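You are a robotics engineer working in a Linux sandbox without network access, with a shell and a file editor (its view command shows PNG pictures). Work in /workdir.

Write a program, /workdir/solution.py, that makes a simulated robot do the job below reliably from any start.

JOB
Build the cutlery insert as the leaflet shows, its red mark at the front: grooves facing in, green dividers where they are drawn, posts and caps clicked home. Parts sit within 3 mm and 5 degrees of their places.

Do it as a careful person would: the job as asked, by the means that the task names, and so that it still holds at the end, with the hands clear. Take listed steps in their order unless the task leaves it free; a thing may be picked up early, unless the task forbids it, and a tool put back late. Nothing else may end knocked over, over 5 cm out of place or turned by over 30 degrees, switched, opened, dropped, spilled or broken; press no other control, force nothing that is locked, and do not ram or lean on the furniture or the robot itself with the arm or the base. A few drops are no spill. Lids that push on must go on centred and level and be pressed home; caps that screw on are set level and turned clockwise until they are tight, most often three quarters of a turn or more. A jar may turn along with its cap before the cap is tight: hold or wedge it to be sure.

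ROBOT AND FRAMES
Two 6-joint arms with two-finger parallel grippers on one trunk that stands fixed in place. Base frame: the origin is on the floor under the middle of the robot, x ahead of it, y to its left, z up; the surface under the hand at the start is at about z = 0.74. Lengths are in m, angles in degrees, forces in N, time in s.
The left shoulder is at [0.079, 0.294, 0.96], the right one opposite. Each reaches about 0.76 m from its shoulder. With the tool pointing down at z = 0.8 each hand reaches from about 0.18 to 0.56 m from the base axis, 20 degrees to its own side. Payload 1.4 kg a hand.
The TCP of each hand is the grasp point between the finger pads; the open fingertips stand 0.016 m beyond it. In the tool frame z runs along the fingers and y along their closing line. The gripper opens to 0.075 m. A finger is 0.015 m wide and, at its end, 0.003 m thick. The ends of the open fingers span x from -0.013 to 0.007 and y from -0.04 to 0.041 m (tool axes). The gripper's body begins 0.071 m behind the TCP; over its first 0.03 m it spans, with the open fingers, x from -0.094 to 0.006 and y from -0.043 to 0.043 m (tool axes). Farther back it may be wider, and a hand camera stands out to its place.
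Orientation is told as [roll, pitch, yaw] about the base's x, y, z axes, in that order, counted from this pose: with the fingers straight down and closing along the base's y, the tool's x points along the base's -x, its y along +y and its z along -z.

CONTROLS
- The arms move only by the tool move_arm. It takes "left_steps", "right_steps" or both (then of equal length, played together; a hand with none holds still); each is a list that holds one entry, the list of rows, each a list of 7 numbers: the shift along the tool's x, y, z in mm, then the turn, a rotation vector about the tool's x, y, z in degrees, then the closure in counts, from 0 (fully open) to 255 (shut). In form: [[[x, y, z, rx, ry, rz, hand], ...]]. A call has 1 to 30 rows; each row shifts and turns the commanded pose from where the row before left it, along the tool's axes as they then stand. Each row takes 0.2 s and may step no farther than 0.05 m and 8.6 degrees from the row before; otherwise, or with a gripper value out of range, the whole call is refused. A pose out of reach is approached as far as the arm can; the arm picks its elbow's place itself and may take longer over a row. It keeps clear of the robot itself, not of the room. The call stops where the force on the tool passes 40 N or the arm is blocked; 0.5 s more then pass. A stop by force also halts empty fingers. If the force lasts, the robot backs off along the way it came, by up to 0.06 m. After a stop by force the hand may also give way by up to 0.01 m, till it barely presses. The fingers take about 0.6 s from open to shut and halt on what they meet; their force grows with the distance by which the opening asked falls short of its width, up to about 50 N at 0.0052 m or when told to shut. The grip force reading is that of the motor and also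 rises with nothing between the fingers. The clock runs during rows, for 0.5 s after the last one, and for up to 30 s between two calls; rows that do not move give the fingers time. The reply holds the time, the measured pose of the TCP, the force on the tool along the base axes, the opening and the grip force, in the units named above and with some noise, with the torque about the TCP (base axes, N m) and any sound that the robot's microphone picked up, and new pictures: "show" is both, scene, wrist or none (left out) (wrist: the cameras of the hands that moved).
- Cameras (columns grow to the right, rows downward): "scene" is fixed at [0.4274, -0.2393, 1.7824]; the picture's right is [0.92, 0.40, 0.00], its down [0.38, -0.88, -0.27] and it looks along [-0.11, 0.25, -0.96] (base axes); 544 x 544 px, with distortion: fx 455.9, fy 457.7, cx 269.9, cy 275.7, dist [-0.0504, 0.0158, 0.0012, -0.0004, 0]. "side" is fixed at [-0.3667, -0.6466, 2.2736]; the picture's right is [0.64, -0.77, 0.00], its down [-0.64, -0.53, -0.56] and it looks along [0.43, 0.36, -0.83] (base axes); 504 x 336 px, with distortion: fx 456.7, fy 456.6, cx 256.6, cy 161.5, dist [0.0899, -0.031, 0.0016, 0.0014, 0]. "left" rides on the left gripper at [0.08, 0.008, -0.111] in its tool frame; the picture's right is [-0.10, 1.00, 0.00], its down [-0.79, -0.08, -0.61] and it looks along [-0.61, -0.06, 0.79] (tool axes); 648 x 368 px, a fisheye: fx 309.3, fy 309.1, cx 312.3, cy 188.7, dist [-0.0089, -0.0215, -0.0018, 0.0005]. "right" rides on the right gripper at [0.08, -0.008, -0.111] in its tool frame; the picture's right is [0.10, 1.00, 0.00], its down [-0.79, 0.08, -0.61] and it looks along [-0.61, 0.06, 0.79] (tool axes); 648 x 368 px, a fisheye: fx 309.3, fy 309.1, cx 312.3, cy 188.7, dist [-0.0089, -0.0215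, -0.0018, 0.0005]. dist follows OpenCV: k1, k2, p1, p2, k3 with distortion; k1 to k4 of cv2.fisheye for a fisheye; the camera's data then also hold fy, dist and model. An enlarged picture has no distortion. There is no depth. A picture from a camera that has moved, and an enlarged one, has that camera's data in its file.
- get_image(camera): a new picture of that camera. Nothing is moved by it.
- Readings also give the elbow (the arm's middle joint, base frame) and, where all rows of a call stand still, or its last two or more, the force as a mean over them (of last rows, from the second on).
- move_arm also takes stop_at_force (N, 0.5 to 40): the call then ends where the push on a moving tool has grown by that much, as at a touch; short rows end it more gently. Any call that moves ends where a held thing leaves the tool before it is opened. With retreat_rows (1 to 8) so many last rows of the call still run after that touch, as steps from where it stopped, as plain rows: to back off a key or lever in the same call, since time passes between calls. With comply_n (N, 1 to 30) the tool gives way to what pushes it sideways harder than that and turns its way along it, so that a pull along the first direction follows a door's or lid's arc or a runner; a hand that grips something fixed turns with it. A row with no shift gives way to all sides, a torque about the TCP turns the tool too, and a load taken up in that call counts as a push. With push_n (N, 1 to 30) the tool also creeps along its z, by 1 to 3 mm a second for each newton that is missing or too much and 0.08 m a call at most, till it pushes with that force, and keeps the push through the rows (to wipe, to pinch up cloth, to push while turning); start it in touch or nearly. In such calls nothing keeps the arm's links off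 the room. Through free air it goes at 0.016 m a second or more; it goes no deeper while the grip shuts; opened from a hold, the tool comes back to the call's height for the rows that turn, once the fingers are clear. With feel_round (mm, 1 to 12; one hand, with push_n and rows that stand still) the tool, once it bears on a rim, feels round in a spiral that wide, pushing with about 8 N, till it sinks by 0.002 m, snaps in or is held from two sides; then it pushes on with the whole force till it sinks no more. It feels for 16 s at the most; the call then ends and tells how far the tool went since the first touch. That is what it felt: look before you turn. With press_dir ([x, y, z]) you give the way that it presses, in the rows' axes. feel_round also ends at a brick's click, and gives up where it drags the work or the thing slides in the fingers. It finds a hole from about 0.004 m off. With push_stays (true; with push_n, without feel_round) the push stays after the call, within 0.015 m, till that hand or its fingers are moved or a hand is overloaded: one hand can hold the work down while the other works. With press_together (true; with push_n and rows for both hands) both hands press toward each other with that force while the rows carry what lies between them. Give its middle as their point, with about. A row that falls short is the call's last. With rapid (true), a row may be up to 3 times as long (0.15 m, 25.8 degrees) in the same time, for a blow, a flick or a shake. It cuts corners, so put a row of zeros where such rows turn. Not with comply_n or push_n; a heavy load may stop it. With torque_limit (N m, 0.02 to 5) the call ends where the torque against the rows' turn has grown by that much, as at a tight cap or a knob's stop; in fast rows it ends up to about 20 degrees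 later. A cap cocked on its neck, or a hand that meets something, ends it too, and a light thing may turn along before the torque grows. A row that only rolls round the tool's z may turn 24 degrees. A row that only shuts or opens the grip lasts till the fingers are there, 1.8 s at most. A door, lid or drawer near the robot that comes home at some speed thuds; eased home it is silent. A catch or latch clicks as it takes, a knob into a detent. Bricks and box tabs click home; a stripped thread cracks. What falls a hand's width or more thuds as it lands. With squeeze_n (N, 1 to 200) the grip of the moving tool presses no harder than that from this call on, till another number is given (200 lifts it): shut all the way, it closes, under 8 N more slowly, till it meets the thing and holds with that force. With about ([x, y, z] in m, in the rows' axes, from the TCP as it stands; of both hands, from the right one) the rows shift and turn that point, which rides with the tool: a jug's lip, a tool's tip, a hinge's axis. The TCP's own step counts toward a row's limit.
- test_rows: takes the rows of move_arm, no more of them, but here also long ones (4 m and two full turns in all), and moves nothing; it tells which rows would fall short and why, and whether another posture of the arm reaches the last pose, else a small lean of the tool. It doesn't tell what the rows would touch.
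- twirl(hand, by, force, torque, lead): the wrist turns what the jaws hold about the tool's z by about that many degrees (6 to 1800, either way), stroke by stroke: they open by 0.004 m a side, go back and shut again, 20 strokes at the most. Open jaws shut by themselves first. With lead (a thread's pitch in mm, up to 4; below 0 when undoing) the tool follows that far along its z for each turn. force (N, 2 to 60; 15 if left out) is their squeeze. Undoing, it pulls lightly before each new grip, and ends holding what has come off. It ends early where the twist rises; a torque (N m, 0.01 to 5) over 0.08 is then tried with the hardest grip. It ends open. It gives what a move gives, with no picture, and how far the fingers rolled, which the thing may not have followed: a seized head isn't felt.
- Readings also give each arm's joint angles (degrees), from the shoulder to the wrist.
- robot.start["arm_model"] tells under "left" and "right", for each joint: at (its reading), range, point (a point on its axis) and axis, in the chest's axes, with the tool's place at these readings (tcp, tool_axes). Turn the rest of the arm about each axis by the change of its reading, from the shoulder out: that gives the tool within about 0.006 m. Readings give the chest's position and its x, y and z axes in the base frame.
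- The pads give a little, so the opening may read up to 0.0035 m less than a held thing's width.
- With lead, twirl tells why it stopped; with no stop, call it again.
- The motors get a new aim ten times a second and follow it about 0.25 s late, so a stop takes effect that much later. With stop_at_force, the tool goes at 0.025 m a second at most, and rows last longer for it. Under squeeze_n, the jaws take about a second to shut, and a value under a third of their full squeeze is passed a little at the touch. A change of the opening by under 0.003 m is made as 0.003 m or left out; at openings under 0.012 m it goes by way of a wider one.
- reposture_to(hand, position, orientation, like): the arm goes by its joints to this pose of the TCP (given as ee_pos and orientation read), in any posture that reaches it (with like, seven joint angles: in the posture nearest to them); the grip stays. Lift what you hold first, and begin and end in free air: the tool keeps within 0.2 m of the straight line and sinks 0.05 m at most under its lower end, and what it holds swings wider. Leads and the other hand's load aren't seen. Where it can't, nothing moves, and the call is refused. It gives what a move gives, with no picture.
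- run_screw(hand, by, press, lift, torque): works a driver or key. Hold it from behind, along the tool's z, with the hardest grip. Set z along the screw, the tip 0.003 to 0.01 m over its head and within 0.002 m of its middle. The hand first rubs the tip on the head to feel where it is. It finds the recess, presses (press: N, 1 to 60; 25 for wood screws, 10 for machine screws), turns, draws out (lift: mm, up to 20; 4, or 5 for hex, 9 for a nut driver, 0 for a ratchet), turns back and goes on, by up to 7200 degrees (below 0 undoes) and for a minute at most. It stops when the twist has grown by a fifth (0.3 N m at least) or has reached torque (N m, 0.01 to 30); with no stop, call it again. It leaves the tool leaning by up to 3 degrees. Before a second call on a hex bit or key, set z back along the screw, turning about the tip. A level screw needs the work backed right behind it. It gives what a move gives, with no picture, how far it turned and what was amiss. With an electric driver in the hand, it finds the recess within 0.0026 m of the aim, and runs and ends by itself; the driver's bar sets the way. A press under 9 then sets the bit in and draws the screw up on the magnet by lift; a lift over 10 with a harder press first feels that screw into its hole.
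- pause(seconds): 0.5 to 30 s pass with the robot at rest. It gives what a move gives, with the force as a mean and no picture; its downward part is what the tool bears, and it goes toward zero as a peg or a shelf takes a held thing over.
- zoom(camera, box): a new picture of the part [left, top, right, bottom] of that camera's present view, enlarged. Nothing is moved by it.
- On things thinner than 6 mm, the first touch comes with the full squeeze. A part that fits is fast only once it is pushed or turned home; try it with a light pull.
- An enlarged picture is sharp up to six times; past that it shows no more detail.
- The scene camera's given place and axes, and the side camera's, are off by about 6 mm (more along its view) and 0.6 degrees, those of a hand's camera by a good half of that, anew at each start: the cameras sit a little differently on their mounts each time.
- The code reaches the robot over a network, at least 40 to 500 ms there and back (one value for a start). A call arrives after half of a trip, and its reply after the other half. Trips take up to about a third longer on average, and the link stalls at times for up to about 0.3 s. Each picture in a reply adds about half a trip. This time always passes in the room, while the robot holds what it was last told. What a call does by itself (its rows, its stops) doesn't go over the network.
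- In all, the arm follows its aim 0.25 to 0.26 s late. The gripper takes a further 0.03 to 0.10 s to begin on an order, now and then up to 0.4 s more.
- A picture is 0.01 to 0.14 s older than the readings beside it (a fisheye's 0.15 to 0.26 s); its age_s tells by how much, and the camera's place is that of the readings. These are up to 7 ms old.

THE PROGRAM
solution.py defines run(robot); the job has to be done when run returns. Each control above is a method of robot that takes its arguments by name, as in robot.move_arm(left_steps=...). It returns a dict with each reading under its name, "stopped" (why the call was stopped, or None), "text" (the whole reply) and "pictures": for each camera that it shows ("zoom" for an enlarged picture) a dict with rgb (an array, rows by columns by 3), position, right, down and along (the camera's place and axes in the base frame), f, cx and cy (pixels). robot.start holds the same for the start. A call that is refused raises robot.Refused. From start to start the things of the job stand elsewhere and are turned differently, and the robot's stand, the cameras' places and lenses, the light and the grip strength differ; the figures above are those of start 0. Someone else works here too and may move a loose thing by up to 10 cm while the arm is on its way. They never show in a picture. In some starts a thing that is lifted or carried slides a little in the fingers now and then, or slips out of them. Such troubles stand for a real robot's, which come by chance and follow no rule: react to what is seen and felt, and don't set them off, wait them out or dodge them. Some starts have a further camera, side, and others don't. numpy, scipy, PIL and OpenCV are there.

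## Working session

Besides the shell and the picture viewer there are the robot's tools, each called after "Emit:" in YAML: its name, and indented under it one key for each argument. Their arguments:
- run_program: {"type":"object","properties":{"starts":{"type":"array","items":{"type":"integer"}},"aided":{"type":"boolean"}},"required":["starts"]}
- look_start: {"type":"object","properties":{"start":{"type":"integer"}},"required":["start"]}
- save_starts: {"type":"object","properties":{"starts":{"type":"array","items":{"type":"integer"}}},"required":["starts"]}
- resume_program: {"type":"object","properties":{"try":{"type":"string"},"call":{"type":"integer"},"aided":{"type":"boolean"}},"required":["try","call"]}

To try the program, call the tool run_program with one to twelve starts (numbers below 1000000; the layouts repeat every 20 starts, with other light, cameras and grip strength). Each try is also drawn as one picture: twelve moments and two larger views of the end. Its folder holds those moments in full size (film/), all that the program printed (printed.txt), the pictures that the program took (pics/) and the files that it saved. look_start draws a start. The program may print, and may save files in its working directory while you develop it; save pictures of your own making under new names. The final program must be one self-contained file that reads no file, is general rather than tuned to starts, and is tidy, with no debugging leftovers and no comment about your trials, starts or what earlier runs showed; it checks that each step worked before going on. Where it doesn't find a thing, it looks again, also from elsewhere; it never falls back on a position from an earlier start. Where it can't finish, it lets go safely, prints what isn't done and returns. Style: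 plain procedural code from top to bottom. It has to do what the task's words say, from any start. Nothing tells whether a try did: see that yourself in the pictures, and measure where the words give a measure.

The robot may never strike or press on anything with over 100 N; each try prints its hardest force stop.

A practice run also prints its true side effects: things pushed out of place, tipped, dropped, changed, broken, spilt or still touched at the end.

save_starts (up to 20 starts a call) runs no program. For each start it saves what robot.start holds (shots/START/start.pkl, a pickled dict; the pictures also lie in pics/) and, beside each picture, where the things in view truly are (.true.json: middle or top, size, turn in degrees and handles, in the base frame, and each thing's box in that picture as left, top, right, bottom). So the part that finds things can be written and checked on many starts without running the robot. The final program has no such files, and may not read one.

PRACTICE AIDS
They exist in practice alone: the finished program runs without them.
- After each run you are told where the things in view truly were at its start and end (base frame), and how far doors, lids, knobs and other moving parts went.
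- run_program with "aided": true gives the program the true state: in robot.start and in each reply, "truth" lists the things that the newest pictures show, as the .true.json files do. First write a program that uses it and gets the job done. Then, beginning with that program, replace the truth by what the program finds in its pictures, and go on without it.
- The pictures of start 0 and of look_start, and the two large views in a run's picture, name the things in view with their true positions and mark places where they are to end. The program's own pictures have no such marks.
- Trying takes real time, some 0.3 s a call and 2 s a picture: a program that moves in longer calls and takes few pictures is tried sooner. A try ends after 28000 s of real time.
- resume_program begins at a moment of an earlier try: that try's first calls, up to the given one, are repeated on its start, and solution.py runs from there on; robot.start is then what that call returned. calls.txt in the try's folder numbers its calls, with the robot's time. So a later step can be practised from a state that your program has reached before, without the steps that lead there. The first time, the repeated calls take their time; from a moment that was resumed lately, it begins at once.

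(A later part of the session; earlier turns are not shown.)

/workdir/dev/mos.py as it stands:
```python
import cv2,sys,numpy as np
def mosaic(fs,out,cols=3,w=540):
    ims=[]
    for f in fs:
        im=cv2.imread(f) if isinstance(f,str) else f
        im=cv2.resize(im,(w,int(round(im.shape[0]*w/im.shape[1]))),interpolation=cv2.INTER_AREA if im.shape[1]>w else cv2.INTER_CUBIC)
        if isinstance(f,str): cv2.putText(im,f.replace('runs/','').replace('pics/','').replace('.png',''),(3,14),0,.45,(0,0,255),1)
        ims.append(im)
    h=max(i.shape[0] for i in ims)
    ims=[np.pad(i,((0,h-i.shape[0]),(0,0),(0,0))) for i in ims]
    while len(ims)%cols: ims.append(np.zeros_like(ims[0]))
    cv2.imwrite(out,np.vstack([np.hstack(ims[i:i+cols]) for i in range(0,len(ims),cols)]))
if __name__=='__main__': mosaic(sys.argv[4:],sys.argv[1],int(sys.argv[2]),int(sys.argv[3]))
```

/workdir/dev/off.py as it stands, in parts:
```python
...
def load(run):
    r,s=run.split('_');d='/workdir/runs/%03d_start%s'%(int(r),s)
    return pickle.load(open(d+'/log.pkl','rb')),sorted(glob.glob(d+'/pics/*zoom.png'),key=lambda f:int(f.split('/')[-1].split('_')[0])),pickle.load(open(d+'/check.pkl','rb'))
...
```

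```bash
cd /workdir && cat dev/show.py; python3 dev/show.py 37_85 690 835 -k note,steer | cut -c1-170 | head -90
```

```text
"""python3 dev/show.py RUN [from [to]] [-k kinds] : print the log;  python3 dev/show.py RUN -p i j k .. : overlays of log entries (fit) ; -z n.. raw zooms"""
import sys,pickle,glob,cv2,numpy as np;sys.path.insert(0,'dev')
from mos import mosaic
np.set_printoptions(precision=2,suppress=True,linewidth=190)
d='runs/%03d_start%s'%(int(sys.argv[1].split('_')[0]),sys.argv[1].split('_')[1]);L=pickle.load(open(d+'/log.pkl','rb'));a=sys.argv[2:]
Z=sorted(glob.glob(d+'/pics/*zoom.png'),key=lambda f:int(f.split('/')[-1].split('_')[0]))
def pic(n): return cv2.imread(Z[n-1])
def bright(im): return (255*(im/255.)**.7).astype(np.uint8)
def label(im,t): cv2.putText(im,t,(4,22),0,im.shape[1]/1100+.2,(0,255,255),2);return im
if a[:1]==['-p'] or a[:1]==['-z']:
    ims=[];o=[x for x in a[1:] if x[0]=='w'];W=int(o[0][1:]) if o else 600
    for i in [int(x) for x in a[1:] if x[0]!='w']:
        if a[0]=='-z': ims.append(label(bright(pic(i)),str(i)));continue
        e=L[i]
        for n,u,_ in e['views']:
            im=bright(cv2.resize(pic(n),None,fx=2,fy=2,interpolation=cv2.INTER_CUBIC))
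            for p,q in (u.astype(float)+.5)*2-.5: cv2.line(im,tuple(int(v*16) for v in p*.75+q*.25),tuple(int(v*16) for v in p*.25+q*.75),(0,0,255),1 if W>800 else 2,cv2.LINE_AA,4)
            ims.append(label(im,f"{i} n{n} {e['what']} {e['score']:.2f}"))
    mosaic(ims,'v/a.png',min(len(ims),1800//W),W)
else:
    kinds=a[a.index('-k')+1].split(',') if '-k' in a else('note','fit','call');r=[int(x) for x in a if x.isdigit()]+[None,None]
    for i,e in enumerate(L):
        if e['k'] not in kinds or e['n']<(r[0] or 0) or e['n']>(r[1] or 1e9): continue
        if e['k']=='note': print('n%d'%e['n'],e['text'])
        elif e['k']=='fit': print('n%d'%e['n'],f"[{i}] {e['what']} {e['score']:.2f}",e['six'],'sd',e['sd'],[(v[0],len(v[1])) for v in e['views']])
        elif e['k']=='call':
            x=[l for l in e['text'].split('\n') if not l.startswith(('stops so','left_','right_','time','chest','left joints','right joints'))]
            if x or e['stopped']: print('n%d'%e['n'],e['name'],e['stopped'],x)
        else: print('n%d'%e['n'],{k:v for k,v in e.items() if k not in 'kn'})
n695 {'e': array([-16.73,   2.65,  -1.44,   0.08,   0.24,  -0.85]), 'lead': array([0.76, 1.9 , 0.85, 1.12, 1.72, 1.44])}
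n696 {'e': array([-8.48,  7.73,  2.56, -0.04,  0.27, -0.4 ]), 'lead': array([0.76, 1.9 , 0.83, 0.96, 1.74, 1.44])}
n697 {'e': array([-5.17, -1.46,  2.09, -0.88, -0.39, -0.17]), 'lead': array([0.76, 1.9 , 0.83, 0.79, 1.74, 1.38])}
n698 {'e': array([-10.23,   7.05,   0.02,   0.09,   0.34,  -0.41]), 'lead': array([0.76, 1.9 , 0.61, 0.84, 1.39, 1.32])}
n699 {'e': array([-3.4 ,  0.43,  0.14, -0.66, -0.76,  0.05]), 'lead': array([0.76, 1.9 , 0.66, 0.74, 1.39, 1.16])}
n700 {'e': array([-9.57,  2.93,  0.27, -0.39,  0.1 ,  0.58]), 'lead': array([0.76, 1.9 , 0.66, 0.74, 1.12, 1.02])}
n701 {'e': array([-3.47, -0.07,  0.25, -0.72, -0.67,  0.61]), 'lead': array([0.76, 1.9 , 0.66, 0.74, 1.12, 1.03])}
n702 {'e': array([-6.41,  1.3 ,  0.09, -0.53, -0.33,  0.01]), 'lead': array([0.76, 1.89, 0.66, 0.7 , 1.1 , 1.  ])}
n703 {'e': array([-7.85,  1.99,  0.31, -0.4 ,  0.01,  0.35]), 'lead': array([0.76, 1.89, 0.66, 0.7 , 1.1 , 0.96])}
n704 {'e': array([-4.36,  1.25,  0.7 , -0.56, -0.46,  0.65]), 'lead': array([0.76, 1.89, 0.66, 0.7 , 1.1 , 0.91])}
n705 {'e': array([-5.15,  0.91,  0.54, -0.72, -0.85,  0.29]), 'lead': array([0.76, 1.9 , 0.66, 0.7 , 1.1 , 0.87])}
n706 {'e': array([-8.87,  3.08,  0.33, -0.48, -0.39,  0.09]), 'lead': array([0.76, 1.9 , 0.63, 0.73, 1.1 , 0.99])}
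n708 {'e': array([-8.32,  1.14,  0.1 , -0.64, -0.16, -0.03]), 'lead': array([0.76, 1.9 , 0.63, 0.73, 1.1 , 0.98])}
n709 {'e': array([-7.44,  3.18, -1.03, -0.27, -0.03, -0.27]), 'lead': array([0.76, 1.88, 0.74, 0.78, 1.1 , 0.95])}
n710 {'e': array([-4.27,  2.75,  2.25, -1.11, -0.42, -0.45]), 'lead': array([0.76, 1.88, 0.74, 0.78, 1.1 , 0.98])}
n711 {'e': array([-8.51,  4.5 ,  1.06, -0.78,  0.06, -1.02]), 'lead': array([0.76, 1.9 , 0.74, 0.78, 1.1 , 0.97])}
n712 {'e': array([-9.82,  1.25,  1.43, -1.03,  0.35, -0.62]), 'lead': array([0.76, 1.9 , 0.76, 0.69, 1.1 , 0.92])}
n713 {'e': array([-8.35,  0.76,  1.64, -1.06,  0.31, -0.57]), 'lead': array([0.76, 1.9 , 0.74, 0.73, 1.09, 0.92])}
n714 {'e': array([-4.54,  0.95,  1.64, -1.12, -0.34,  0.24]), 'lead': array([0.76, 1.9 , 0.74, 0.73, 1.1 , 0.94])}
n715 {'e': array([-7.35,  1.81,  1.6 , -1.01, -0.02,  0.17]), 'lead': array([0.76, 1.9 , 0.74, 0.73, 1.1 , 0.94])}
n716 {'e': array([-6.19,  1.11,  1.37, -1.01, -0.09,  0.24]), 'lead': array([0.76, 1.9 , 0.74, 0.73, 1.05, 0.94])}
n717 {'e': array([-3.44,  0.25,  1.63, -1.18, -0.48,  0.4 ]), 'lead': array([0.76, 1.9 , 0.74, 0.73, 1.1 , 0.98])}
n718 {'e': array([-6.69,  1.08,  1.62, -1.08, -0.09, -0.29]), 'lead': array([0.76, 1.9 , 0.75, 0.73, 1.1 , 0.87])}
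n719 {'e': array([-6.68,  2.62,  1.44, -0.82,  0.11,  0.2 ]), 'lead': array([0.76, 1.9 , 0.75, 0.73, 1.1 , 0.85])}
n721 {'e': array([-3.66,  2.45,  1.85, -0.93, -0.27,  0.31]), 'lead': array([0.76, 1.9 , 0.75, 0.73, 1.1 , 0.85])}
n722 {'e': array([-4.83,  2.26,  1.77, -0.98, -0.3 , -0.4 ]), 'lead': array([0.76, 1.9 , 0.75, 0.73, 1.1 , 0.8 ])}
n723 {'e': array([-7.55,  2.95,  1.43, -0.87,  0.06, -0.63]), 'lead': array([0.76, 1.9 , 0.75, 0.73, 1.1 , 0.81])}
n724 {'e': array([-7.32,  2.68,  0.47, -0.79,  0.31, -0.45]), 'lead': array([0.76, 1.9 , 0.75, 0.73, 1.1 , 0.81])}
n725 {'e': array([-3.76,  1.59,  0.47, -0.92, -0.24, -0.47]), 'lead': array([0.76, 1.9 , 0.75, 0.73, 1.1 , 0.84])}
n726 {'e': array([-5.42,  2.57,  0.44, -0.91, -0.32, -0.56]), 'lead': array([0.76, 1.9 , 0.75, 0.73, 1.1 , 0.82])}
n727 {'e': array([-9.31,  3.26,  0.78, -0.84,  0.23, -0.79]), 'lead': array([0.76, 1.9 , 0.75, 0.73, 1.1 , 0.8 ])}
n728 {'e': array([-6.75,  2.42,  0.31, -0.79,  0.14, -0.64]), 'lead': array([0.76, 1.9 , 0.75, 0.73, 1.04, 0.8 ])}
n729 {'e': array([-3.8 ,  1.44,  0.35, -0.96, -0.37, -0.63]), 'lead': array([0.76, 1.9 , 0.75, 0.73, 1.1 , 0.83])}
n730 {'e': array([-8.93,  1.86,  0.65, -0.95,  0.25, -0.6 ]), 'lead': array([0.76, 1.9 , 0.75, 0.73, 1.1 , 0.83])}
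n731 {'e': array([-7.66,  0.79,  0.35, -0.95,  0.2 ,  0.12]), 'lead': array([0.76, 1.9 , 0.75, 0.73, 1.1 , 0.76])}
n732 {'e': array([-4.62, -1.16,  0.92, -1.19, -0.31, -0.16]), 'lead': array([0.76, 1.9 , 0.66, 0.71, 1.1 , 0.69])}
n734 {'e': array([-6.  ,  1.05,  1.04, -1.09, -0.36, -0.18]), 'lead': array([0.76, 1.9 , 0.66, 0.75, 1.1 , 0.66])}
n735 {'e': array([-8.62,  2.61,  0.94, -0.92, -0.08,  0.06]), 'lead': array([0.76, 1.9 , 0.66, 0.75, 1.1 , 0.67])}
n736 {'e': array([-7.  , -1.1 ,  1.83, -1.16, -0.04,  0.2 ]), 'lead': array([0.76, 1.9 , 0.66, 0.75, 1.08, 0.67])}
n737 {'e': array([-4.4 ,  3.08,  1.85, -0.8 , -0.38,  0.06]), 'lead': array([0.76, 1.9 , 0.72, 0.64, 1.1 , 0.66])}
n738 {'e': array([-8.21,  3.  ,  1.8 , -0.71,  0.03, -0.52]), 'lead': array([0.76, 1.9 , 0.72, 0.64, 1.1 , 0.73])}
n739 {'e': array([-8.81,  3.48,  1.87, -0.59,  0.26, -0.43]), 'lead': array([0.76, 1.9 , 0.72, 0.64, 1.1 , 0.73])}
n740 {'e': array([-4.01,  1.37,  1.75, -0.82, -0.41, -0.55]), 'lead': array([0.76, 1.9 , 0.72, 0.64, 1.1 , 0.72])}
n741 {'e': array([-7.07,  2.47,  1.84, -0.71, -0.06, -0.54]), 'lead': array([0.76, 1.9 , 0.72, 0.64, 1.1 , 0.72])}
n742 {'e': array([-8.08,  2.72,  1.83, -0.66,  0.11, -0.49]), 'lead': array([0.76, 1.9 , 0.72, 0.64, 1.1 , 0.72])}
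n743 {'e': array([-3.56,  0.44,  1.63, -0.9 , -0.59, -0.51]), 'lead': array([0.76, 1.9 , 0.72, 0.64, 1.1 , 0.76])}
n744 {'e': array([-6.42,  1.79,  1.65, -0.78, -0.27, -0.26]), 'lead': array([0.76, 1.9 , 0.72, 0.64, 1.1 , 0.75])}
n745 {'e': array([-6.33,  1.38,  1.59, -0.72, -0.08, -0.21]), 'lead': array([0.76, 1.9 , 0.72, 0.64, 1.1 , 0.75])}
n747 hover [-1.77  0.77 -1.22 -1.02 -0.75  0.39] [ 19.  46.  67.  64.  81. -70.]
n748 landed 0.5 [-1.42 -3.64  0.81  0.55 -1.36  0.16] [-2.5, -0.4, 4.0]
n749 landed 0.6 [-1.73 -4.13  0.83  0.46 -1.6   0.13] [0.3, -2.3, 4.8]
n750 landed 1.0 [-1.67 -4.23  1.23  0.41 -1.7   0.11] [-4.9, 0.3, 5.9]
n752 seen in -0.3 [-1.42 -3.62 -0.    0.48 -1.74  0.35]
n758 {'e': array([-18.29,   0.2 ,   0.83,  -0.66,   0.46,  -1.21]), 'lead': array([0.76, 1.9 , 0.91, 0.84, 1.1 , 0.67])}
n759 {'e': array([-9.13,  3.34,  0.15, -0.16,  0.18, -0.86]), 'lead': array([0.76, 1.9 , 0.89, 0.84, 1.1 , 0.67])}
n760 {'e': array([-3.81,  1.21,  0.38, -0.47, -0.57, -0.74]), 'lead': array([0.76, 1.9 , 0.89, 0.84, 1.1 , 0.66])}
n761 {'e': array([-8.25,  2.86,  0.28, -0.28, -0.06, -0.78]), 'lead': array([0.76, 1.9 , 0.89, 0.84, 1.1 , 0.66])}
n762 {'e': array([-8.31,  1.4 ,  0.62, -0.4 , -0.04, -0.83]), 'lead': array([0.76, 1.9 , 0.89, 0.84, 1.13, 0.66])}
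n763 {'e': array([-7.35,  0.96,  2.69, -0.51, -0.01, -0.18]), 'lead': array([0.76, 1.9 , 0.89, 0.84, 1.11, 0.66])}
n764 {'e': array([-4.04,  0.17,  2.11, -0.59, -0.56,  0.25]), 'lead': array([0.76, 1.9 , 0.89, 0.84, 1.13, 0.71])}
n765 {'e': array([-6.49,  2.25,  0.38, -0.26, -0.28,  0.02]), 'lead': array([0.76, 1.9 , 0.75, 0.84, 1.1 , 0.76])}
n766 {'e': array([-6.86,  2.59,  0.68, -0.29, -0.24, -0.02]), 'lead': array([0.76, 1.9 , 0.75, 0.84, 1.11, 0.79])}
n767 {'e': array([-8.75,  2.23,  0.88, -0.28,  0.13, -0.15]), 'lead': array([0.76, 1.9 , 0.75, 0.84, 1.1 , 0.8 ])}
n768 {'e': array([-4.67,  0.91,  0.6 , -0.39, -0.47,  0.24]), 'lead': array([0.76, 1.9 , 0.75, 0.84, 1.1 , 0.75])}
n769 {'e': array([-8.14,  2.33,  0.92, -0.5 , -0.78,  0.05]), 'lead': array([0.76, 1.9 , 0.75, 0.84, 1.1 , 0.75])}
n771 {'e': array([-10.35,   3.03,   0.75,  -0.42,  -0.43,   0.08]), 'lead': array([0.76, 1.9 , 0.75, 0.84, 1.1 , 0.75])}
n772 {'e': array([-9.73,  2.76,  0.98, -0.44, -0.42,  0.11]), 'lead': array([0.76, 1.9 , 0.75, 0.84, 1.12, 0.75])}
n773 {'e': array([-7.8 ,  2.14,  0.6 , -0.28, -0.21,  0.35]), 'lead': array([0.76, 1.9 , 0.75, 0.84, 1.1 , 0.75])}
n774 {'e': array([-7.55,  2.18,  0.9 , -0.36, -0.25,  0.31]), 'lead': array([0.76, 1.9 , 0.75, 0.84, 1.06, 0.75])}
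n775 {'e': array([-7.6 ,  1.69,  0.56, -0.33, -0.27,  0.32]), 'lead': array([0.76, 1.9 , 0.75, 0.84, 1.08, 0.77])}
n776 {'e': array([-7.98,  2.1 ,  0.71, -0.32, -0.24,  0.31]), 'lead': array([0.76, 1.9 , 0.75, 0.84, 1.08, 0.77])}
n777 {'e': array([-8.22,  1.13,  0.95, -0.5 , -0.19,  0.34]), 'lead': array([0.76, 1.9 , 0.75, 0.84, 1.08, 0.77])}
n778 {'e': array([-6.76,  8.06, -1.74,  0.33, -0.24, -0.14]), 'lead': array([0.76, 1.9 , 0.43, 0.89, 1.08, 0.75])}
n779 {'e': array([-6.88,  7.34, -1.81,  0.29, -0.22, -0.1 ]), 'lead': array([0.76, 1.9 , 0.43, 0.89, 1.08, 0.75])}
n780 {'e': array([-8.82,  0.87,  2.87, -1.24,  0.28, -0.34]), 'lead': array([0.76, 1.9 , 0.64, 0.62, 1.08, 0.76])}
n781 {'e': array([-7.62,  2.95,  1.2 , -0.89,  0.14, -0.32]), 'lead': array([0.76, 1.9 , 0.51, 0.72, 1.09, 0.76])}
n782 {'e': array([-6.72,  0.49,  1.16, -1.08,  0.2 , -0.21]), 'lead': array([0.76, 1.9 , 0.51, 0.72, 1.1 , 0.76])}
n783 {'e': array([-4.58,  0.62,  1.21, -1.16, -0.28, -0.24]), 'lead': array([0.76, 1.9 , 0.51, 0.73, 1.1 , 0.77])}
n784 {'e': array([-7.87,  1.66,  1.13, -1.02,  0.07, -0.15]), 'lead': array([0.76, 1.9 , 0.51, 0.73, 1.1 , 0.83])}
n785 {'e': array([-7.52, -0.95,  2.51, -1.28,  0.14,  0.11]), 'lead': array([0.76, 1.9 , 0.51, 0.73, 1.1 , 0.89])}
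n786 {'e': array([-4.19,  0.23,  2.14, -1.15, -0.32, -0.12]), 'lead': array([0.76, 1.9 , 0.56, 0.72, 1.1 , 0.82])}
n787 {'e': array([-6.88,  0.81,  2.23, -1.16, -0.36,  0.27]), 'lead': array([0.76, 1.9 , 0.56, 0.72, 1.1 , 0.76])}
n788 {'e': array([-8.69,  3.36,  2.07, -0.88, -0.16, -0.08]), 'lead': array([0.76, 1.9 , 0.59, 0.67, 1.1 , 0.79])}
n789 {'e': array([-10.31,   0.85,   2.27,  -1.03,   0.15,  -0.26]), 'lead': array([0.76, 1.9 , 0.59, 0.67, 1.1 , 0.81])}
n790 {'e': array([-8.48,  2.35,  2.13, -0.85,  0.05, -0.23]), 'lead': array([0.76, 1.9 , 0.64, 0.64, 1.07, 0.87])}
n792 ! trouble the green divider cannot be lined up
n795 checkpoint 795 calls+zooms
n795 carry green divider left 0.0 lean 0 w 6.0 grip [ 7.22 -0.38 41.85] [-179.42   -9.96   -0.09] to [ 52.  103.5]
n801 {'e': array([-11.18,  -3.58,  -0.55,  -0.4 ,   0.2 ,  -0.66]), 'lead': array([0.76, 1.9 , 0.47, 0.69, 1.04, 0.78])}
n802 {'e': array([-5.68,  0.39,  2.2 , -0.52, -0.53, -0.25]), 'lead': array([0.76, 1.9 , 0.7 , 0.55, 1.1 , 0.73])}
```

```bash
cd /workdir && cat dev/j.py; python3 dev/show.py 37_85 660 700 -k note,call | cut -c1-200 | head -20; python3 dev/j.py 37_85 left 684 712
```

```text
import sys,pickle,re
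r,s=sys.argv[1].split('_');L=pickle.load(open('runs/%03d_start%s/log.pkl'%(int(r),s),'rb'));h=sys.argv[2]
for e in L:
    if e['k']=='call' and int(sys.argv[3])<=e['n']<=int(sys.argv[4]):
        d=dict(l.split(': ',1) for l in e['text'].split('\n') if ': ' in l)
        print(e['n'],d.get('time_s'),*[d.get(h+k) for k in ('_joint angles','_ee_pos','_contact_force','_grip_width')])
n661 seen in 6.3 [ 0.85  1.91  7.54  2.13 -1.17 -0.31]
n662 seated [ 0.16  1.29 -0.28  0.63  0.04  0.14] [-1.5, -0.9, 1.9]
n666 put green divider [ 0.01 -0.01 -0.39  0.15 -0.18 -0.11]
n666 checkpoint 666 calls+zooms
n666 carry green divider left 0.0 lean 0 w 6.0 grip [ 3.36 -0.   45.53] [180. -10.   0.] to [ 52.  103.5]
n686 gripped 5.2 [ 3.44  2.18  2.47  0.64 -0.21 -0.12]
684 937.2 [42.4, 43.8, 0.0, 84.0, 45.9, 83.7, -46.6] [0.3864, 0.0202, 0.8028] [1.1, -0.4, -2.1] 0.0274
685 938.2 [42.4, 43.9, 0.0, 83.6, 45.9, 84.0, -46.8] [0.3887, 0.0192, 0.8043] [-0.1, 0.6, -1.3] 0.0274
686 939.6 [42.4, 43.8, 0.0, 83.6, 45.7, 83.9, -46.8] [0.3892, 0.0185, 0.8046] [0.6, -1.2, 0.3] 0.0052
687 941.4 [41.9, 42.0, 0.0, 81.6, 50.0, 83.7, -47.1] [0.3899, 0.0221, 0.8257] [0.0, -0.2, -1.7] 0.0052
690 945.3 [19.1, 45.2, 0.0, 65.9, 66.3, 82.7, -69.9] [0.4952, 0.1706, 0.8691] [-2.9, -0.2, -0.1] 0.0052
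693 947.3 [19.5, 45.1, 0.0, 68.1, 63.4, 82.5, -69.2] [0.4951, 0.1663, 0.8599] [1.3, -0.4, 0.4] 0.0052
696 949.1 [19.9, 46.1, 0.0, 68.0, 62.6, 82.5, -69.3] [0.4956, 0.1623, 0.8528] [-4.3, 1.5, -0.9] 0.0052
697 950.0 [19.6, 46.0, 0.0, 68.1, 63.6, 81.4, -69.6] [0.4917, 0.1631, 0.8535] [0.1, -0.8, -0.9] 0.0052
698 951.0 [19.9, 46.0, 0.0, 67.2, 63.6, 82.7, -69.3] [0.4963, 0.1633, 0.8574] [-0.6, 0.2, -0.8] 0.0052
699 952.0 [19.5, 46.0, 0.0, 67.3, 64.1, 81.0, -69.9] [0.4938, 0.1622, 0.8568] [2.0, -1.2, -0.7] 0.0052
700 953.0 [19.8, 46.1, 0.0, 67.2, 64.2, 82.2, -70.5] [0.4944, 0.1632, 0.8569] [-2.8, 0.7, -0.8] 0.0052
701 954.0 [19.5, 46.1, 0.0, 67.2, 64.3, 81.1, -70.5] [0.4936, 0.1621, 0.8567] [-3.0, 0.1, -1.4] 0.0052
702 954.9 [19.7, 46.0, 0.0, 67.3, 64.0, 81.7, -69.8] [0.4943, 0.1621, 0.8571] [0.8, 0.0, 0.1] 0.0052
703 955.9 [19.9, 46.0, 0.0, 67.3, 63.9, 82.1, -70.2] [0.4944, 0.1621, 0.8567] [1.4, 0.2, 0.5] 0.0052
704 956.9 [19.6, 46.0, 0.0, 67.4, 63.9, 81.4, -70.5] [0.4945, 0.1623, 0.8558] [-0.6, -0.1, 0.3] 0.0052
705 957.9 [19.3, 46.0, 0.0, 67.4, 64.0, 80.9, -70.3] [0.4942, 0.1631, 0.856] [0.2, 0.3, 0.0] 0.0052
706 958.8 [19.6, 46.0, 0.0, 67.3, 63.9, 81.6, -70.1] [0.4949, 0.1631, 0.8566] [-0.2, 0.6, 0.4] 0.0052
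707 959.8 [19.8, 46.1, 0.0, 67.2, 64.2, 82.2, -69.9] [0.4939, 0.163, 0.8566] [-2.9, 1.6, 0.2] 0.0052
709 961.1 [19.9, 46.0, 0.0, 66.9, 64.1, 82.5, -69.5] [0.4956, 0.1622, 0.8587] [1.7, -0.1, -0.4] 0.0052
710 962.1 [19.6, 46.9, 0.0, 66.6, 64.3, 81.6, -69.4] [0.4943, 0.163, 0.8526] [-3.5, 1.5, -0.4] 0.0052
711 963.1 [19.8, 46.8, 0.0, 66.3, 64.4, 82.4, -68.8] [0.4952, 0.1632, 0.8549] [2.1, 0.0, 0.3] 0.0052
712 964.1 [19.9, 46.8, 0.0, 66.5, 64.7, 82.6, -69.2] [0.4935, 0.1636, 0.8543] [2.2, -0.7, 0.0] 0.0052
```

View /workdir/runs/037_start85/film.png

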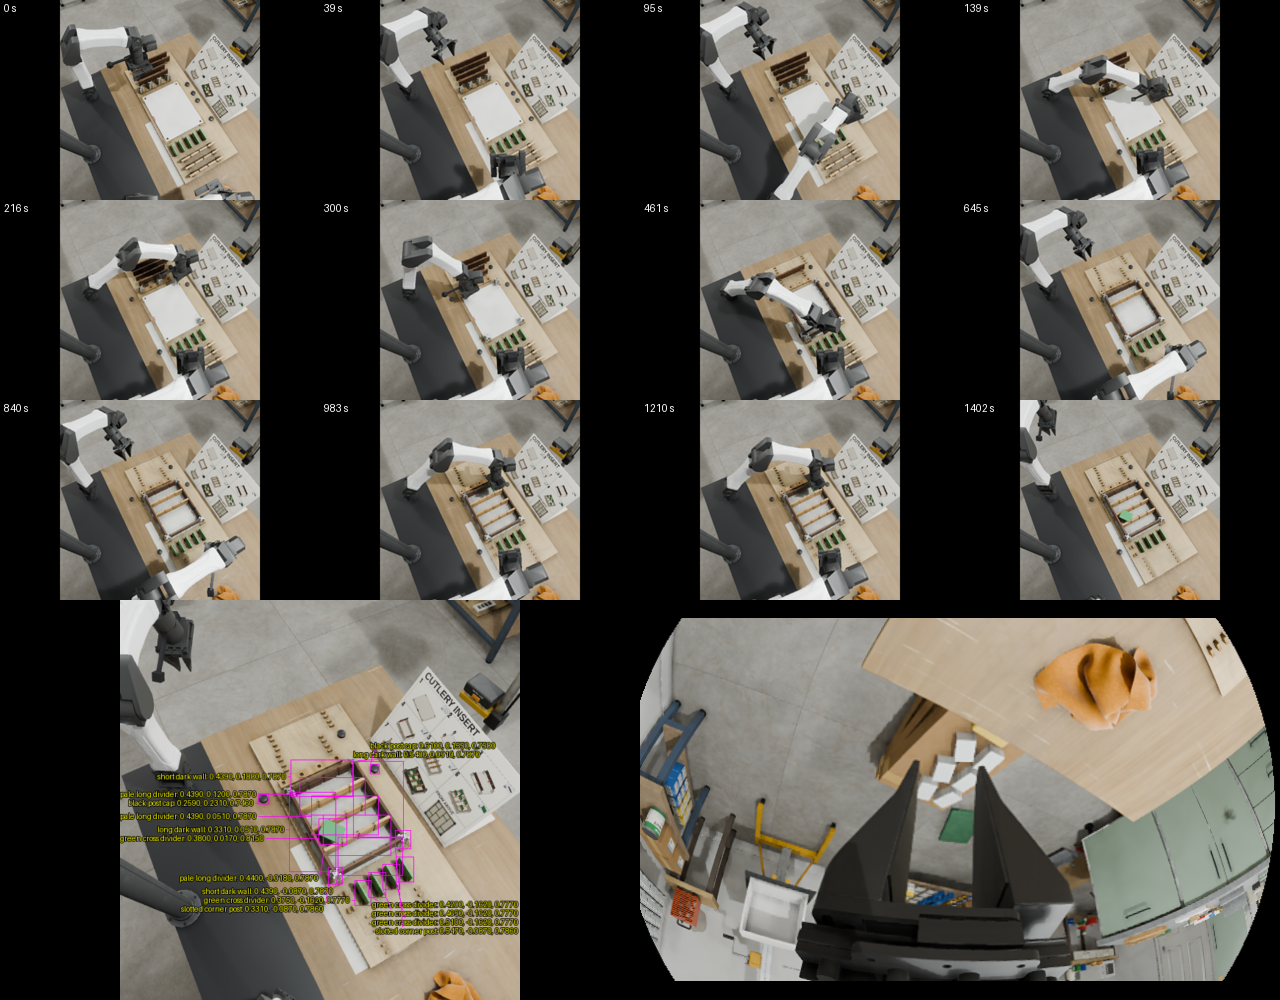

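```bash
cd /workdir && ls runs/037_start85 | head; sed -n '490,496p' runs/037_start85/calls.txt | cut -c1-300; python3 - <<'P'
import pickle
L=pickle.load(open('runs/037_start85/log.pkl','rb'))
for e in L:
    if e['k']=='call' and e['n'] in (492,493): print(e['n'],e['name'],e['args'],e['text'],'\n')
P
python3 dev/j.py 37_85 left 486 496; python3 dev/j.py 37_85 left 560 567;  python3 dev/j.py 37_85 left 583 590
```

```text
calls.txt
check.pkl
film
film.png
log.pkl
pics
printed.txt
solution.py
490 586.1 s zoom
491 586.5 s zoom
492 588.4 s move_arm
493 589.1 s reposture_to
494 595.7 s move_arm
495 599.9 s move_arm
496 600.0 s zoom
492 move_arm {} time_s: 588.4
left_ee_pos: [0.3172, 0.3535, 0.9814]
left_orientation: [0.0, -39.4, -68.3]
left_contact_force: [1.5, 0.6, 0.5]
left_moment: [0.03, 0.0, 0.01]
left_grip_width: 0.0326
left_finger_force: 0.0
left_joint angles: [-27.5, -1.3, 0.0, 107.9, 78.1, 50.8, -97.4]
left_elbow: [0.0722, 0.306, 1.2239]
right_ee_pos: [0.4226, -0.2726, 0.8759]
right_orientation: [-2.5, -21.6, 2.8]
right_contact_force: [-1.2, -0.4, 0.0]
right_moment: [0.02, -0.01, 0.04]
right_grip_width: 0.0
right_finger_force: 37.3
right_joint angles: [5.6, 14.3, 0.0, 112.9, 31.4, 93.5, 2.7]
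right_elbow: [0.145, -0.2922, 1.2159]
right joints allow a turn about the tool's z of: [120.0, -120.0]
chest position: [0.0, 0.0001, 0.96]
chest axes: [[1.0, 0.0, 0.0], [0.0, 1.0, 0.0], [0.0, 0.0, 1.0]]
stopped in row 5 (right hand): the held thing left the tool; the commanded pose is now the measured one 

493 reposture_to {'hand': 'right', 'position': [0.4226, -0.2726, 0.8759], 'like': [5.6, 14.3, 0.0, 112.9, 31.4, 93.5, 2.7], 'orientation': [-2.5, -21.6, 2.8]} time_s: 589.1
left_ee_pos: [0.3175, 0.3536, 0.9812]
left_orientation: [0.1, -39.4, -68.3]
left_contact_force: [0.5, 0.7, -0.6]
left_moment: [-0.01, 0.0, -0.02]
left_grip_width: 0.0326
left_finger_force: 0.1
left_joint angles: [-27.4, -1.3, 0.0, 107.9, 78.0, 50.8, -97.4]
left_elbow: [0.0722, 0.306, 1.2239]
right_ee_pos: [0.4226, -0.2729, 0.8759]
right_orientation: [-2.4, -21.6, 2.7]
right_contact_force: [0.3, 0.3, 0.8]
right_moment: [0.01, 0.02, 0.0]
right_grip_width: 0.0
right_finger_force: 37.9
right_joint angles: [5.5, 14.3, 0.0, 112.9, 31.4, 93.4, 2.6]
right_elbow: [0.145, -0.2922, 1.2159]
chest position: [0.0, 0.0001, 0.96]
chest axes: [[1.0, 0.0, 0.0], [0.0, 1.0, 0.0], [0.0, 0.0, 1.0]] 

487 582.9 [-27.5, -1.3, 0.0, 107.9, 78.0, 50.8, -97.4] [0.3173, 0.3536, 0.9813] [0.7, 0.5, 0.5] 0.0326
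488 584.3 [-27.5, -1.3, 0.0, 107.9, 78.0, 50.8, -97.4] [0.3172, 0.3536, 0.9814] [0.8, 0.0, -0.6] 0.0326
489 586.1 [-27.5, -1.3, 0.0, 107.9, 78.1, 50.8, -97.4] [0.3172, 0.3536, 0.9814] [-0.1, 0.9, 0.0] 0.0326
492 588.4 [-27.5, -1.3, 0.0, 107.9, 78.1, 50.8, -97.4] [0.3172, 0.3535, 0.9814] [1.5, 0.6, 0.5] 0.0326
493 589.1 [-27.4, -1.3, 0.0, 107.9, 78.0, 50.8, -97.4] [0.3175, 0.3536, 0.9812] [0.5, 0.7, -0.6] 0.0326
494 595.7 [-59.4, 0.7, 0.0, 93.9, 70.1, 91.0, -0.1] [0.2069, 0.554, 1.0208] [-1.0, -1.3, -0.4] 0.0326
495 599.9 [-59.4, 0.7, 0.0, 93.8, 70.1, 91.0, -0.1] [0.2069, 0.5543, 1.021] [-0.7, -1.1, -1.4] 0.0326
561 706.6 [-27.0, -1.2, 0.0, 108.4, 77.4, 51.1, -96.9] [0.3173, 0.352, 0.9783] [0.5, -0.1, -0.1] 0.0326
562 707.5 [-27.0, -1.2, 0.0, 108.4, 77.4, 51.1, -96.9] [0.3173, 0.352, 0.9783] [0.3, -0.2, -0.9] 0.0326
563 708.9 [-27.0, -1.2, 0.0, 108.4, 77.4, 51.1, -96.9] [0.3173, 0.352, 0.9783] [-0.4, 0.6, -0.2] 0.0326
564 710.5 [-27.0, -1.2, 0.0, 108.4, 77.4, 51.1, -96.9] [0.3173, 0.352, 0.9783] [0.0, -0.3, 0.8] 0.0326
565 711.2 [-27.1, -1.2, 0.0, 108.4, 77.4, 51.1, -96.9] [0.3175, 0.3523, 0.9782] [-0.6, 0.1, 0.3] 0.0326
566 712.6 [-27.1, -1.2, 0.0, 108.4, 77.4, 51.1, -96.9] [0.3175, 0.3523, 0.9782] [0.0, -0.2, 0.1] 0.0326
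567 719.2 [-59.7, 0.1, 0.0, 94.7, 69.7, 90.8, -0.1] [0.2047, 0.5529, 1.0198] [0.0, -0.8, -0.2] 0.0326
583 778.2 [-27.2, -0.9, 0.0, 108.2, 77.4, 51.4, -96.5] [0.3174, 0.3541, 0.9774] [0.5, 1.1, 0.8] 0.0326
584 780.0 [-27.2, -0.9, 0.0, 108.2, 77.4, 51.4, -96.5] [0.3173, 0.354, 0.9773] [0.8, 1.5, 0.6] 0.0326
587 783.1 [-27.3, -0.9, 0.0, 108.2, 77.4, 51.5, -96.4] [0.3171, 0.3543, 0.9772] [0.0, 0.1, 0.1] 0.0326
588 783.9 [-27.2, -0.9, 0.0, 108.2, 77.4, 51.5, -96.4] [0.3172, 0.3542, 0.9772] [-0.2, 0.4, 0.6] 0.0326
589 790.5 [-59.4, 0.2, 0.0, 94.6, 70.1, 91.6, 0.8] [0.2044, 0.5519, 1.0196] [-0.7, -2.0, -0.3] 0.0326
590 794.9 [-59.5, 0.2, 0.0, 94.6, 70.1, 91.6, 0.8] [0.2043, 0.5521, 1.0198] [-0.2, -1.0, -1.2] 0.0326
```

```bash
cd /workdir && python3 dev/show.py 37_89 745 850 -k note,call | cut -c1-190 | head -60; python3 dev/show.py 37_89 800 846 -k fit | cut -c1-150
```

```text
n755 gripped 26.6 [ 0.25 -1.42  0.26 -0.14 -0.15 -0.07]
n768 hover [ 0.31  0.3  -3.25 -0.51 -0.36  1.6 ] [ 27.  50.  66.  43. 109.  39.]
n769 landed 2.1 [ 0.55  0.45  2.25 -0.26 -0.8   1.61] [0.0, 0.4, 1.7]
n770 landed 2.9 [ 0.04  0.03  3.08 -0.29 -0.74  1.57] [-3.1, -1.9, 1.7]
n771 landed 5.7 [-0.01  0.09  5.94 -0.24 -0.86  1.58] [-1.5, -1.5, 1.0]
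n773 seen in 5.4 [-0.34 -0.    5.54 -0.03 -0.37  1.64]
n774 move_arm None ['heard: snap']
n774 pressed 20 3 True [-0.7, 1.1, 3.4] [-0.1  0.   0.3 -0.5  0.2 -0.1]
n774 seated [-1.19  0.39 -0.05  0.06 -0.09  1.66] [-0.7, 1.1, 3.4]
n778 put cap [ 0.58  0.2  -0.2   0.08 -0.22  0.  ]
n778 checkpoint 778 calls+zooms
n778 carry cap left 0.0 lean 0 w 28.0 grip [-3.71  0.   19.77] [  0. -15.   0.] to [108. 138.]
n790 gripped 26.6 [-0.63  0.91  0.   -0.2  -0.04 -0.02]
n802 hover [ 0.29 -0.08 -5.04  0.7   0.04 -1.55] [12. 48. 68. 45. 92. 16.]
n803 landed 3.3 [ 1.47 -0.05  3.53  0.49 -0.97 -1.49] [-4.3, 0.5, -1.1]
n805 seen in 2.0 [ 2.09  0.58  2.5   1.39 -1.84 -1.5 ]
n806 pressed 20 2 False [-3.4, 0.8, -0.5] [ 0.2  0.1  0.  -0.1  0.3  0. ]
n807 pressed 26 3 False [-6.0, 1.5, -1.2] [ 0.2  0.3 -0.3  0.2  0.4  0.1]
n808 pressed 32 3 False [0.8, -0.7, 0.9] [ 0.3  0.4 -0.4  0.1  0.6  0.1]
n808 seated [ 1.45  0.78 -2.59  0.88 -1.81 -1.58] [0.8, -0.7, 0.9]
n812 put cap [-0.39  0.11  1.21 -0.07  0.24 -0.  ]
n812 touch cap left [12. 47. 69. 43. 89.  1.] [0. 0. 0.]
n821 pressed 24 3 False [-3.3, 0.4, 1.3] [ 0.2  0.1 -0.2  0.3  0.2 -0. ]
n822 move_arm None ['heard: snap']
n822 pressed 31 3 True [-2.6, 0.2, 1.5] [ 0.2  0.3 -0.4  0.4  0.4  0. ]
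n825 put cap [-0.05  0.14 -0.21  0.42 -0.21 -0.  ]
n825 checkpoint 825 calls+zooms
n825 carry cap right 0.2 lean 0 w 28.0 grip [-0.87  0.5  18.5 ] [-30.   0.   0.] to [-108. -138.]
n835 gripped 27.4 [ 1.74 -1.23 -0.73 -0.67  0.37 -2.5 ]
n802 [1386] kit 0.70 [ 0.37  0.18 -0.2  -0.05  0.03  0.  ] sd [0.33 0.31 0.28 0.1  0.09 0.08] [(359, 501)]
n804 [1391] kit 0.71 [ 0.14 -0.18 -0.15 -0.    0.01  0.  ] sd [0.42 0.4  0.33 0.04 0.04 0.05] [(360, 938)]
n805 [1392] kit 0.69 [-0.02 -0.54 -0.23  0.01 -0.05  0.02] sd [0.31 0.29 0.28 0.1  0.09 0.07] [(361, 483)]
n805 [1393] cap 0.55 [ 0.55 -0.4  -0.98  0.87  0.89 -0.21] sd [0.19 0.2  0.22 0.68 0.52 0.97] [(360, 11), (361, 22)]
n811 [1404] kit 0.71 [ 0.1  -0.15 -0.13 -0.03  0.01 -0.  ] sd [0.42 0.39 0.33 0.04 0.04 0.05] [(362, 954)]
n812 [1405] kit 0.68 [-0.37  0.93 -0.51 -0.05 -0.1   0.01] sd [0.38 0.35 0.31 0.11 0.1  0.08] [(363, 501)]
n812 [1406] cap 0.68 [-0.39  0.11  1.21 -0.07  0.24 -0.  ] sd [0.14 0.12 0.11 0.37 0.4  0.3 ] [(362, 27), (363, 30)]
n813 [1409] kit 0.63 [-0.03  0.19  0.25  0.02 -0.02 -0.  ] sd [0.37 0.36 0.27 0.04 0.04 0.04] [(364, 1039)]
n816 [1412] kit 0.69 [ 0.58  0.1   0.17  0.05 -0.12 -0.01] sd [0.39 0.38 0.33 0.11 0.1  0.09] [(365, 487)]
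n816 [1413] cap 0.78 [ 0.03  0.15 -0.25 -0.11  0.26 -0.01] sd [0.27 0.15 0.27 0.57 0.52 1.5 ] [(365, 30)]
n818 [1415] kit 0.69 [-0.22 -0.54  0.13  0.04  0.01 -0.06] sd [0.35 0.34 0.3  0.1  0.09 0.08] [(366, 489)]
n824 [1425] kit 0.71 [ 0.07 -0.27  0.05  0.    0.03  0.02] sd [0.41 0.39 0.32 0.04 0.04 0.05] [(367, 957)]
n825 [1426] kit 0.68 [ 0.52  0.95 -0.35  0.06 -0.03 -0.11] sd [0.39 0.39 0.33 0.11 0.1  0.08] [(368, 496)]
n825 [1427] cap 0.72 [-0.05  0.14 -0.21  0.42 -0.21 -0.  ] sd [0.13 0.11 0.1  0.36 0.39 0.3 ] [(367, 31), (368, 30)]
n827 [1432] kit 0.59 [ 0.24  0.24 -0.23  0.1  -0.06 -0.09] sd [0.51 0.49 0.34 0.05 0.05 0.05] [(369, 1050)]
n830 [1435] kit 0.58 [-0.38 -0.36  0.41  0.1   0.03  0.05] sd [0.72 0.82 0.69 0.22 0.2  0.19] [(370, 102)]
n831 [1436] kit 0.54 [-0.43 -0.89 -0.04 -0.16  0.14  0.02] sd [0.72 0.88 0.86 0.22 0.19 0.13] [(371, 106)]
n831 [1437] cap 0.83 [-0.03 -0.19 -0.1  -0.08  0.28 -0.01] sd [0.18 0.14 0.28 0.59 0.57 1.5 ] [(370, 30)]
n833 [1439] kit 0.44 [ 0.25  0.26  0.43 -0.03  0.01 -0.09] sd [0.63 0.68 0.64 0.19 0.18 0.17] [(372, 65)]
n837 [1446] kit 0.14 [ 0.68 -0.14 -0.35 -0.19 -0.22 -0.11] sd [0.53 0.63 0.5  0.07 0.05 0.09] [(373, 419)]
n838 [1447] kit 0.43 [ 1.01  0.55  1.43 -0.57  0.03 -0.15] sd [0.97 0.96 0.69 0.11 0.11 0.13] [(374, 278)]
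n839 [1448] kit 0.30 [-0.01 -1.94 -0.19  0.18  0.05  0.  ] sd [0.68 0.77 0.88 0.21 0.19 0.19] [(375, 47)]
n840 [1449] kit 0.42 [-0.83  0.41 -1.11 -0.61  0.23  0.52] sd [0.77 0.87 1.   0.22 0.2  0.14] [(376, 36)]
n840 [1450] cap 0.60 [ 1.05  0.04 -0.48  0.35 -0.    0.  ] sd [0.14 0.19 0.22 0.74 0.73 1.  ] [(373, 10), (375, 22)]
n842 [1452] kit 0.04 [ 0.11 -0.42 -0.14  0.14 -0.04  0.  ] sd [0.61 0.64 0.53 0.07 0.06 0.08] [(377, 664)]
n843 [1453] kit 0.19 [-0.11  0.34 -0.03  0.   -0.77 -0.43] sd [1.03 1.04 0.75 0.12 0.12 0.14] [(378, 285)]
n844 [1454] kit 0.14 [-4.54 -2.83 -0.57 -0.    0.2   0.16] sd [0.53 0.51 0.43 0.13 0.13 0.09] [(379, 505)]
n845 [1455] kit 0.26 [-9.66 -4.   -0.28 -0.58  0.16 -0.07] sd [0.42 0.5  0.52 0.12 0.1  0.07] [(380, 627)]
n845 [1456] cap 0.47 [ 0.5   0.69  1.77  0.14 -3.74 -0.07] sd [0.22 0.19 0.2  0.63 0.7  1.  ] [(377, 20), (379, 23)]
n845 [1457] cap 0.48 [ 0.91  0.68  1.93 -0.16 -5.93  0.1 ] sd [0.25 0.22 0.19 0.93 0.78 2.97] [(377, 20), (379, 24)]
n845 [1458] cap 0.48 [ 0.83  0.84  1.95  0.29 -5.85 -0.03] sd [0.23 0.21 0.19 0.79 0.7  2.  ] [(377, 20), (379, 25)]
```

```bash
cd /workdir && python3 dev/j.py 37_89 right 824 840; python3 dev/j.py 37_89 left 824 828; python3 dev/show.py 37_89 0 110 -k note | cut -c1-150; python3 dev/show.py 37_89 -z 369 370 371 372 373 374; sed -n '826,838p' runs/037_start89/calls.txt
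```

```text
826 987.1 [-5.2, -13.2, 0.0, 112.2, 65.9, 50.6, -69.1] [0.3211, -0.2499, 1.0129] [0.8, -0.1, 0.8] 0.0505
828 988.8 [-5.2, -13.2, 0.0, 112.2, 65.9, 50.6, -69.1] [0.321, -0.2499, 1.0129] [0.4, -0.8, -0.3] 0.0505
829 993.2 [38.3, 25.2, 0.0, 124.3, 31.8, 88.9, 8.0] [0.2575, -0.1319, 0.7792] [-0.1, 0.0, 0.1] 0.0505
832 995.2 [38.7, 29.1, 0.0, 125.3, 26.9, 89.2, 7.3] [0.2574, -0.1317, 0.7568] [0.1, -1.9, 4.3] 0.0505
834 996.5 [38.5, 29.0, 0.0, 125.0, 27.0, 88.4, 7.6] [0.2586, -0.1287, 0.7579] [0.7, 0.0, -1.0] 0.0505
835 998.1 [38.5, 28.8, 0.0, 125.2, 27.2, 88.4, 5.0] [0.2581, -0.1316, 0.7582] [1.2, -2.6, 0.0] 0.0274
836 999.9 [38.1, 26.0, 0.0, 124.2, 32.2, 88.4, 3.8] [0.2569, -0.136, 0.7767] [1.7, 2.0, -8.5] 0.027
826 987.1 [-27.0, -4.1, 0.0, 101.8, 81.4, 51.6, -94.7] [0.322, 0.3563, 1.0182] [1.5, 0.6, 0.3] 0.0
828 988.8 [-27.1, -4.1, 0.0, 101.9, 81.4, 51.6, -94.7] [0.3219, 0.3563, 1.0182] [1.4, 1.3, 1.1] 0.0
n4 marks long wall [0.64 0.37]
n5 marks long wall [0.7  0.28]
n6 marks short wall [0.71 0.24]
n7 marks short wall [0.7  0.29]
n8 fits [0.9, 0.92]
n8 marks cap [0.38 0.38]
n8 ! found cap 1 0.92 [ 152. -143.    6.] [-0.  0.  1.]
n9 fits [0.9]
n9 marks cap [0.38 0.38]
n9 ! found cap 1 0.9 [169. -35.   6.] [ 0. -0.  1.]
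n10 fits [0.92, 0.92]
n10 marks cap [0.38 0.38]
n10 ! found cap 1 0.92 [169.  35.   6.] [ 0. -0.  1.]
n11 fits [0.91]
n11 marks cap [0.38 0.38]
n11 ! found cap 1 0.91 [156. 168.   6.] [ 0. -0.  1.]
n13 leaflet 0.85 [ 0.86 -0.    0.87  0.    0.    0.92 -0.   -0.    0.93  0.    0.    0.93]
n17 tips left [ 2.08 -3.29 -5.46] 0.84 13
n23 tips right [-2.93  1.11  1.8 ] 0.82 16
n25 checkpoint 25 calls+zooms
n25 carry cap left 1.0 lean 0 w 28.0 grip [-7.55  0.   19.62] [  0. -35.   0.] to [-178.  180.]
n34 gripped 26.6 [-0.42 -2.04  0.27  0.38 -0.37 -0.34]
n38 travel left lacking 1
n47 seated [-1.26 -0.94 -0.08 -0.23  0.43  0.13] [-2.0, -0.9, 3.1]
n51 put cap [-0.6   1.05  0.38  0.02  0.13 -0.01]
n51 checkpoint 51 calls+zooms
n51 carry cap right 1.8 lean 0 w 28.0 grip [-7.34 -4.24 19.26] [ 30. -40.   0.] to [-178. -180.]
n62 gripped 26.6 [ 0.64 -0.23 -0.2   1.07  0.07 -0.23]
n74 seated [ 1.73 -1.22 -0.55 -0.48  0.04 -0.12] [-1.1, -0.4, 4.7]
n78 put cap [-1.8   0.48  0.23  0.22  0.   -0.02]
n78 checkpoint 78 calls+zooms
n78 carry post left 2.7 lean 0 w 26.0 grip [-5.88  0.   32.32] [  0. -50.   0.] to [ 108. -138.]
n88 gripped 25.1 [-3.54 -0.2   0.57 -0.08 -0.61  0.72]
826 987.1 s move_arm
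827 987.2 s zoom
828 988.8 s move_arm
829 993.2 s move_arm
830 993.3 s zoom
831 993.6 s zoom
832 995.2 s move_arm
833 995.2 s zoom
834 996.5 s move_arm
835 998.1 s move_arm
836 999.9 s move_arm
837 1000.0 s zoom
838 1000.5 s zoom
```

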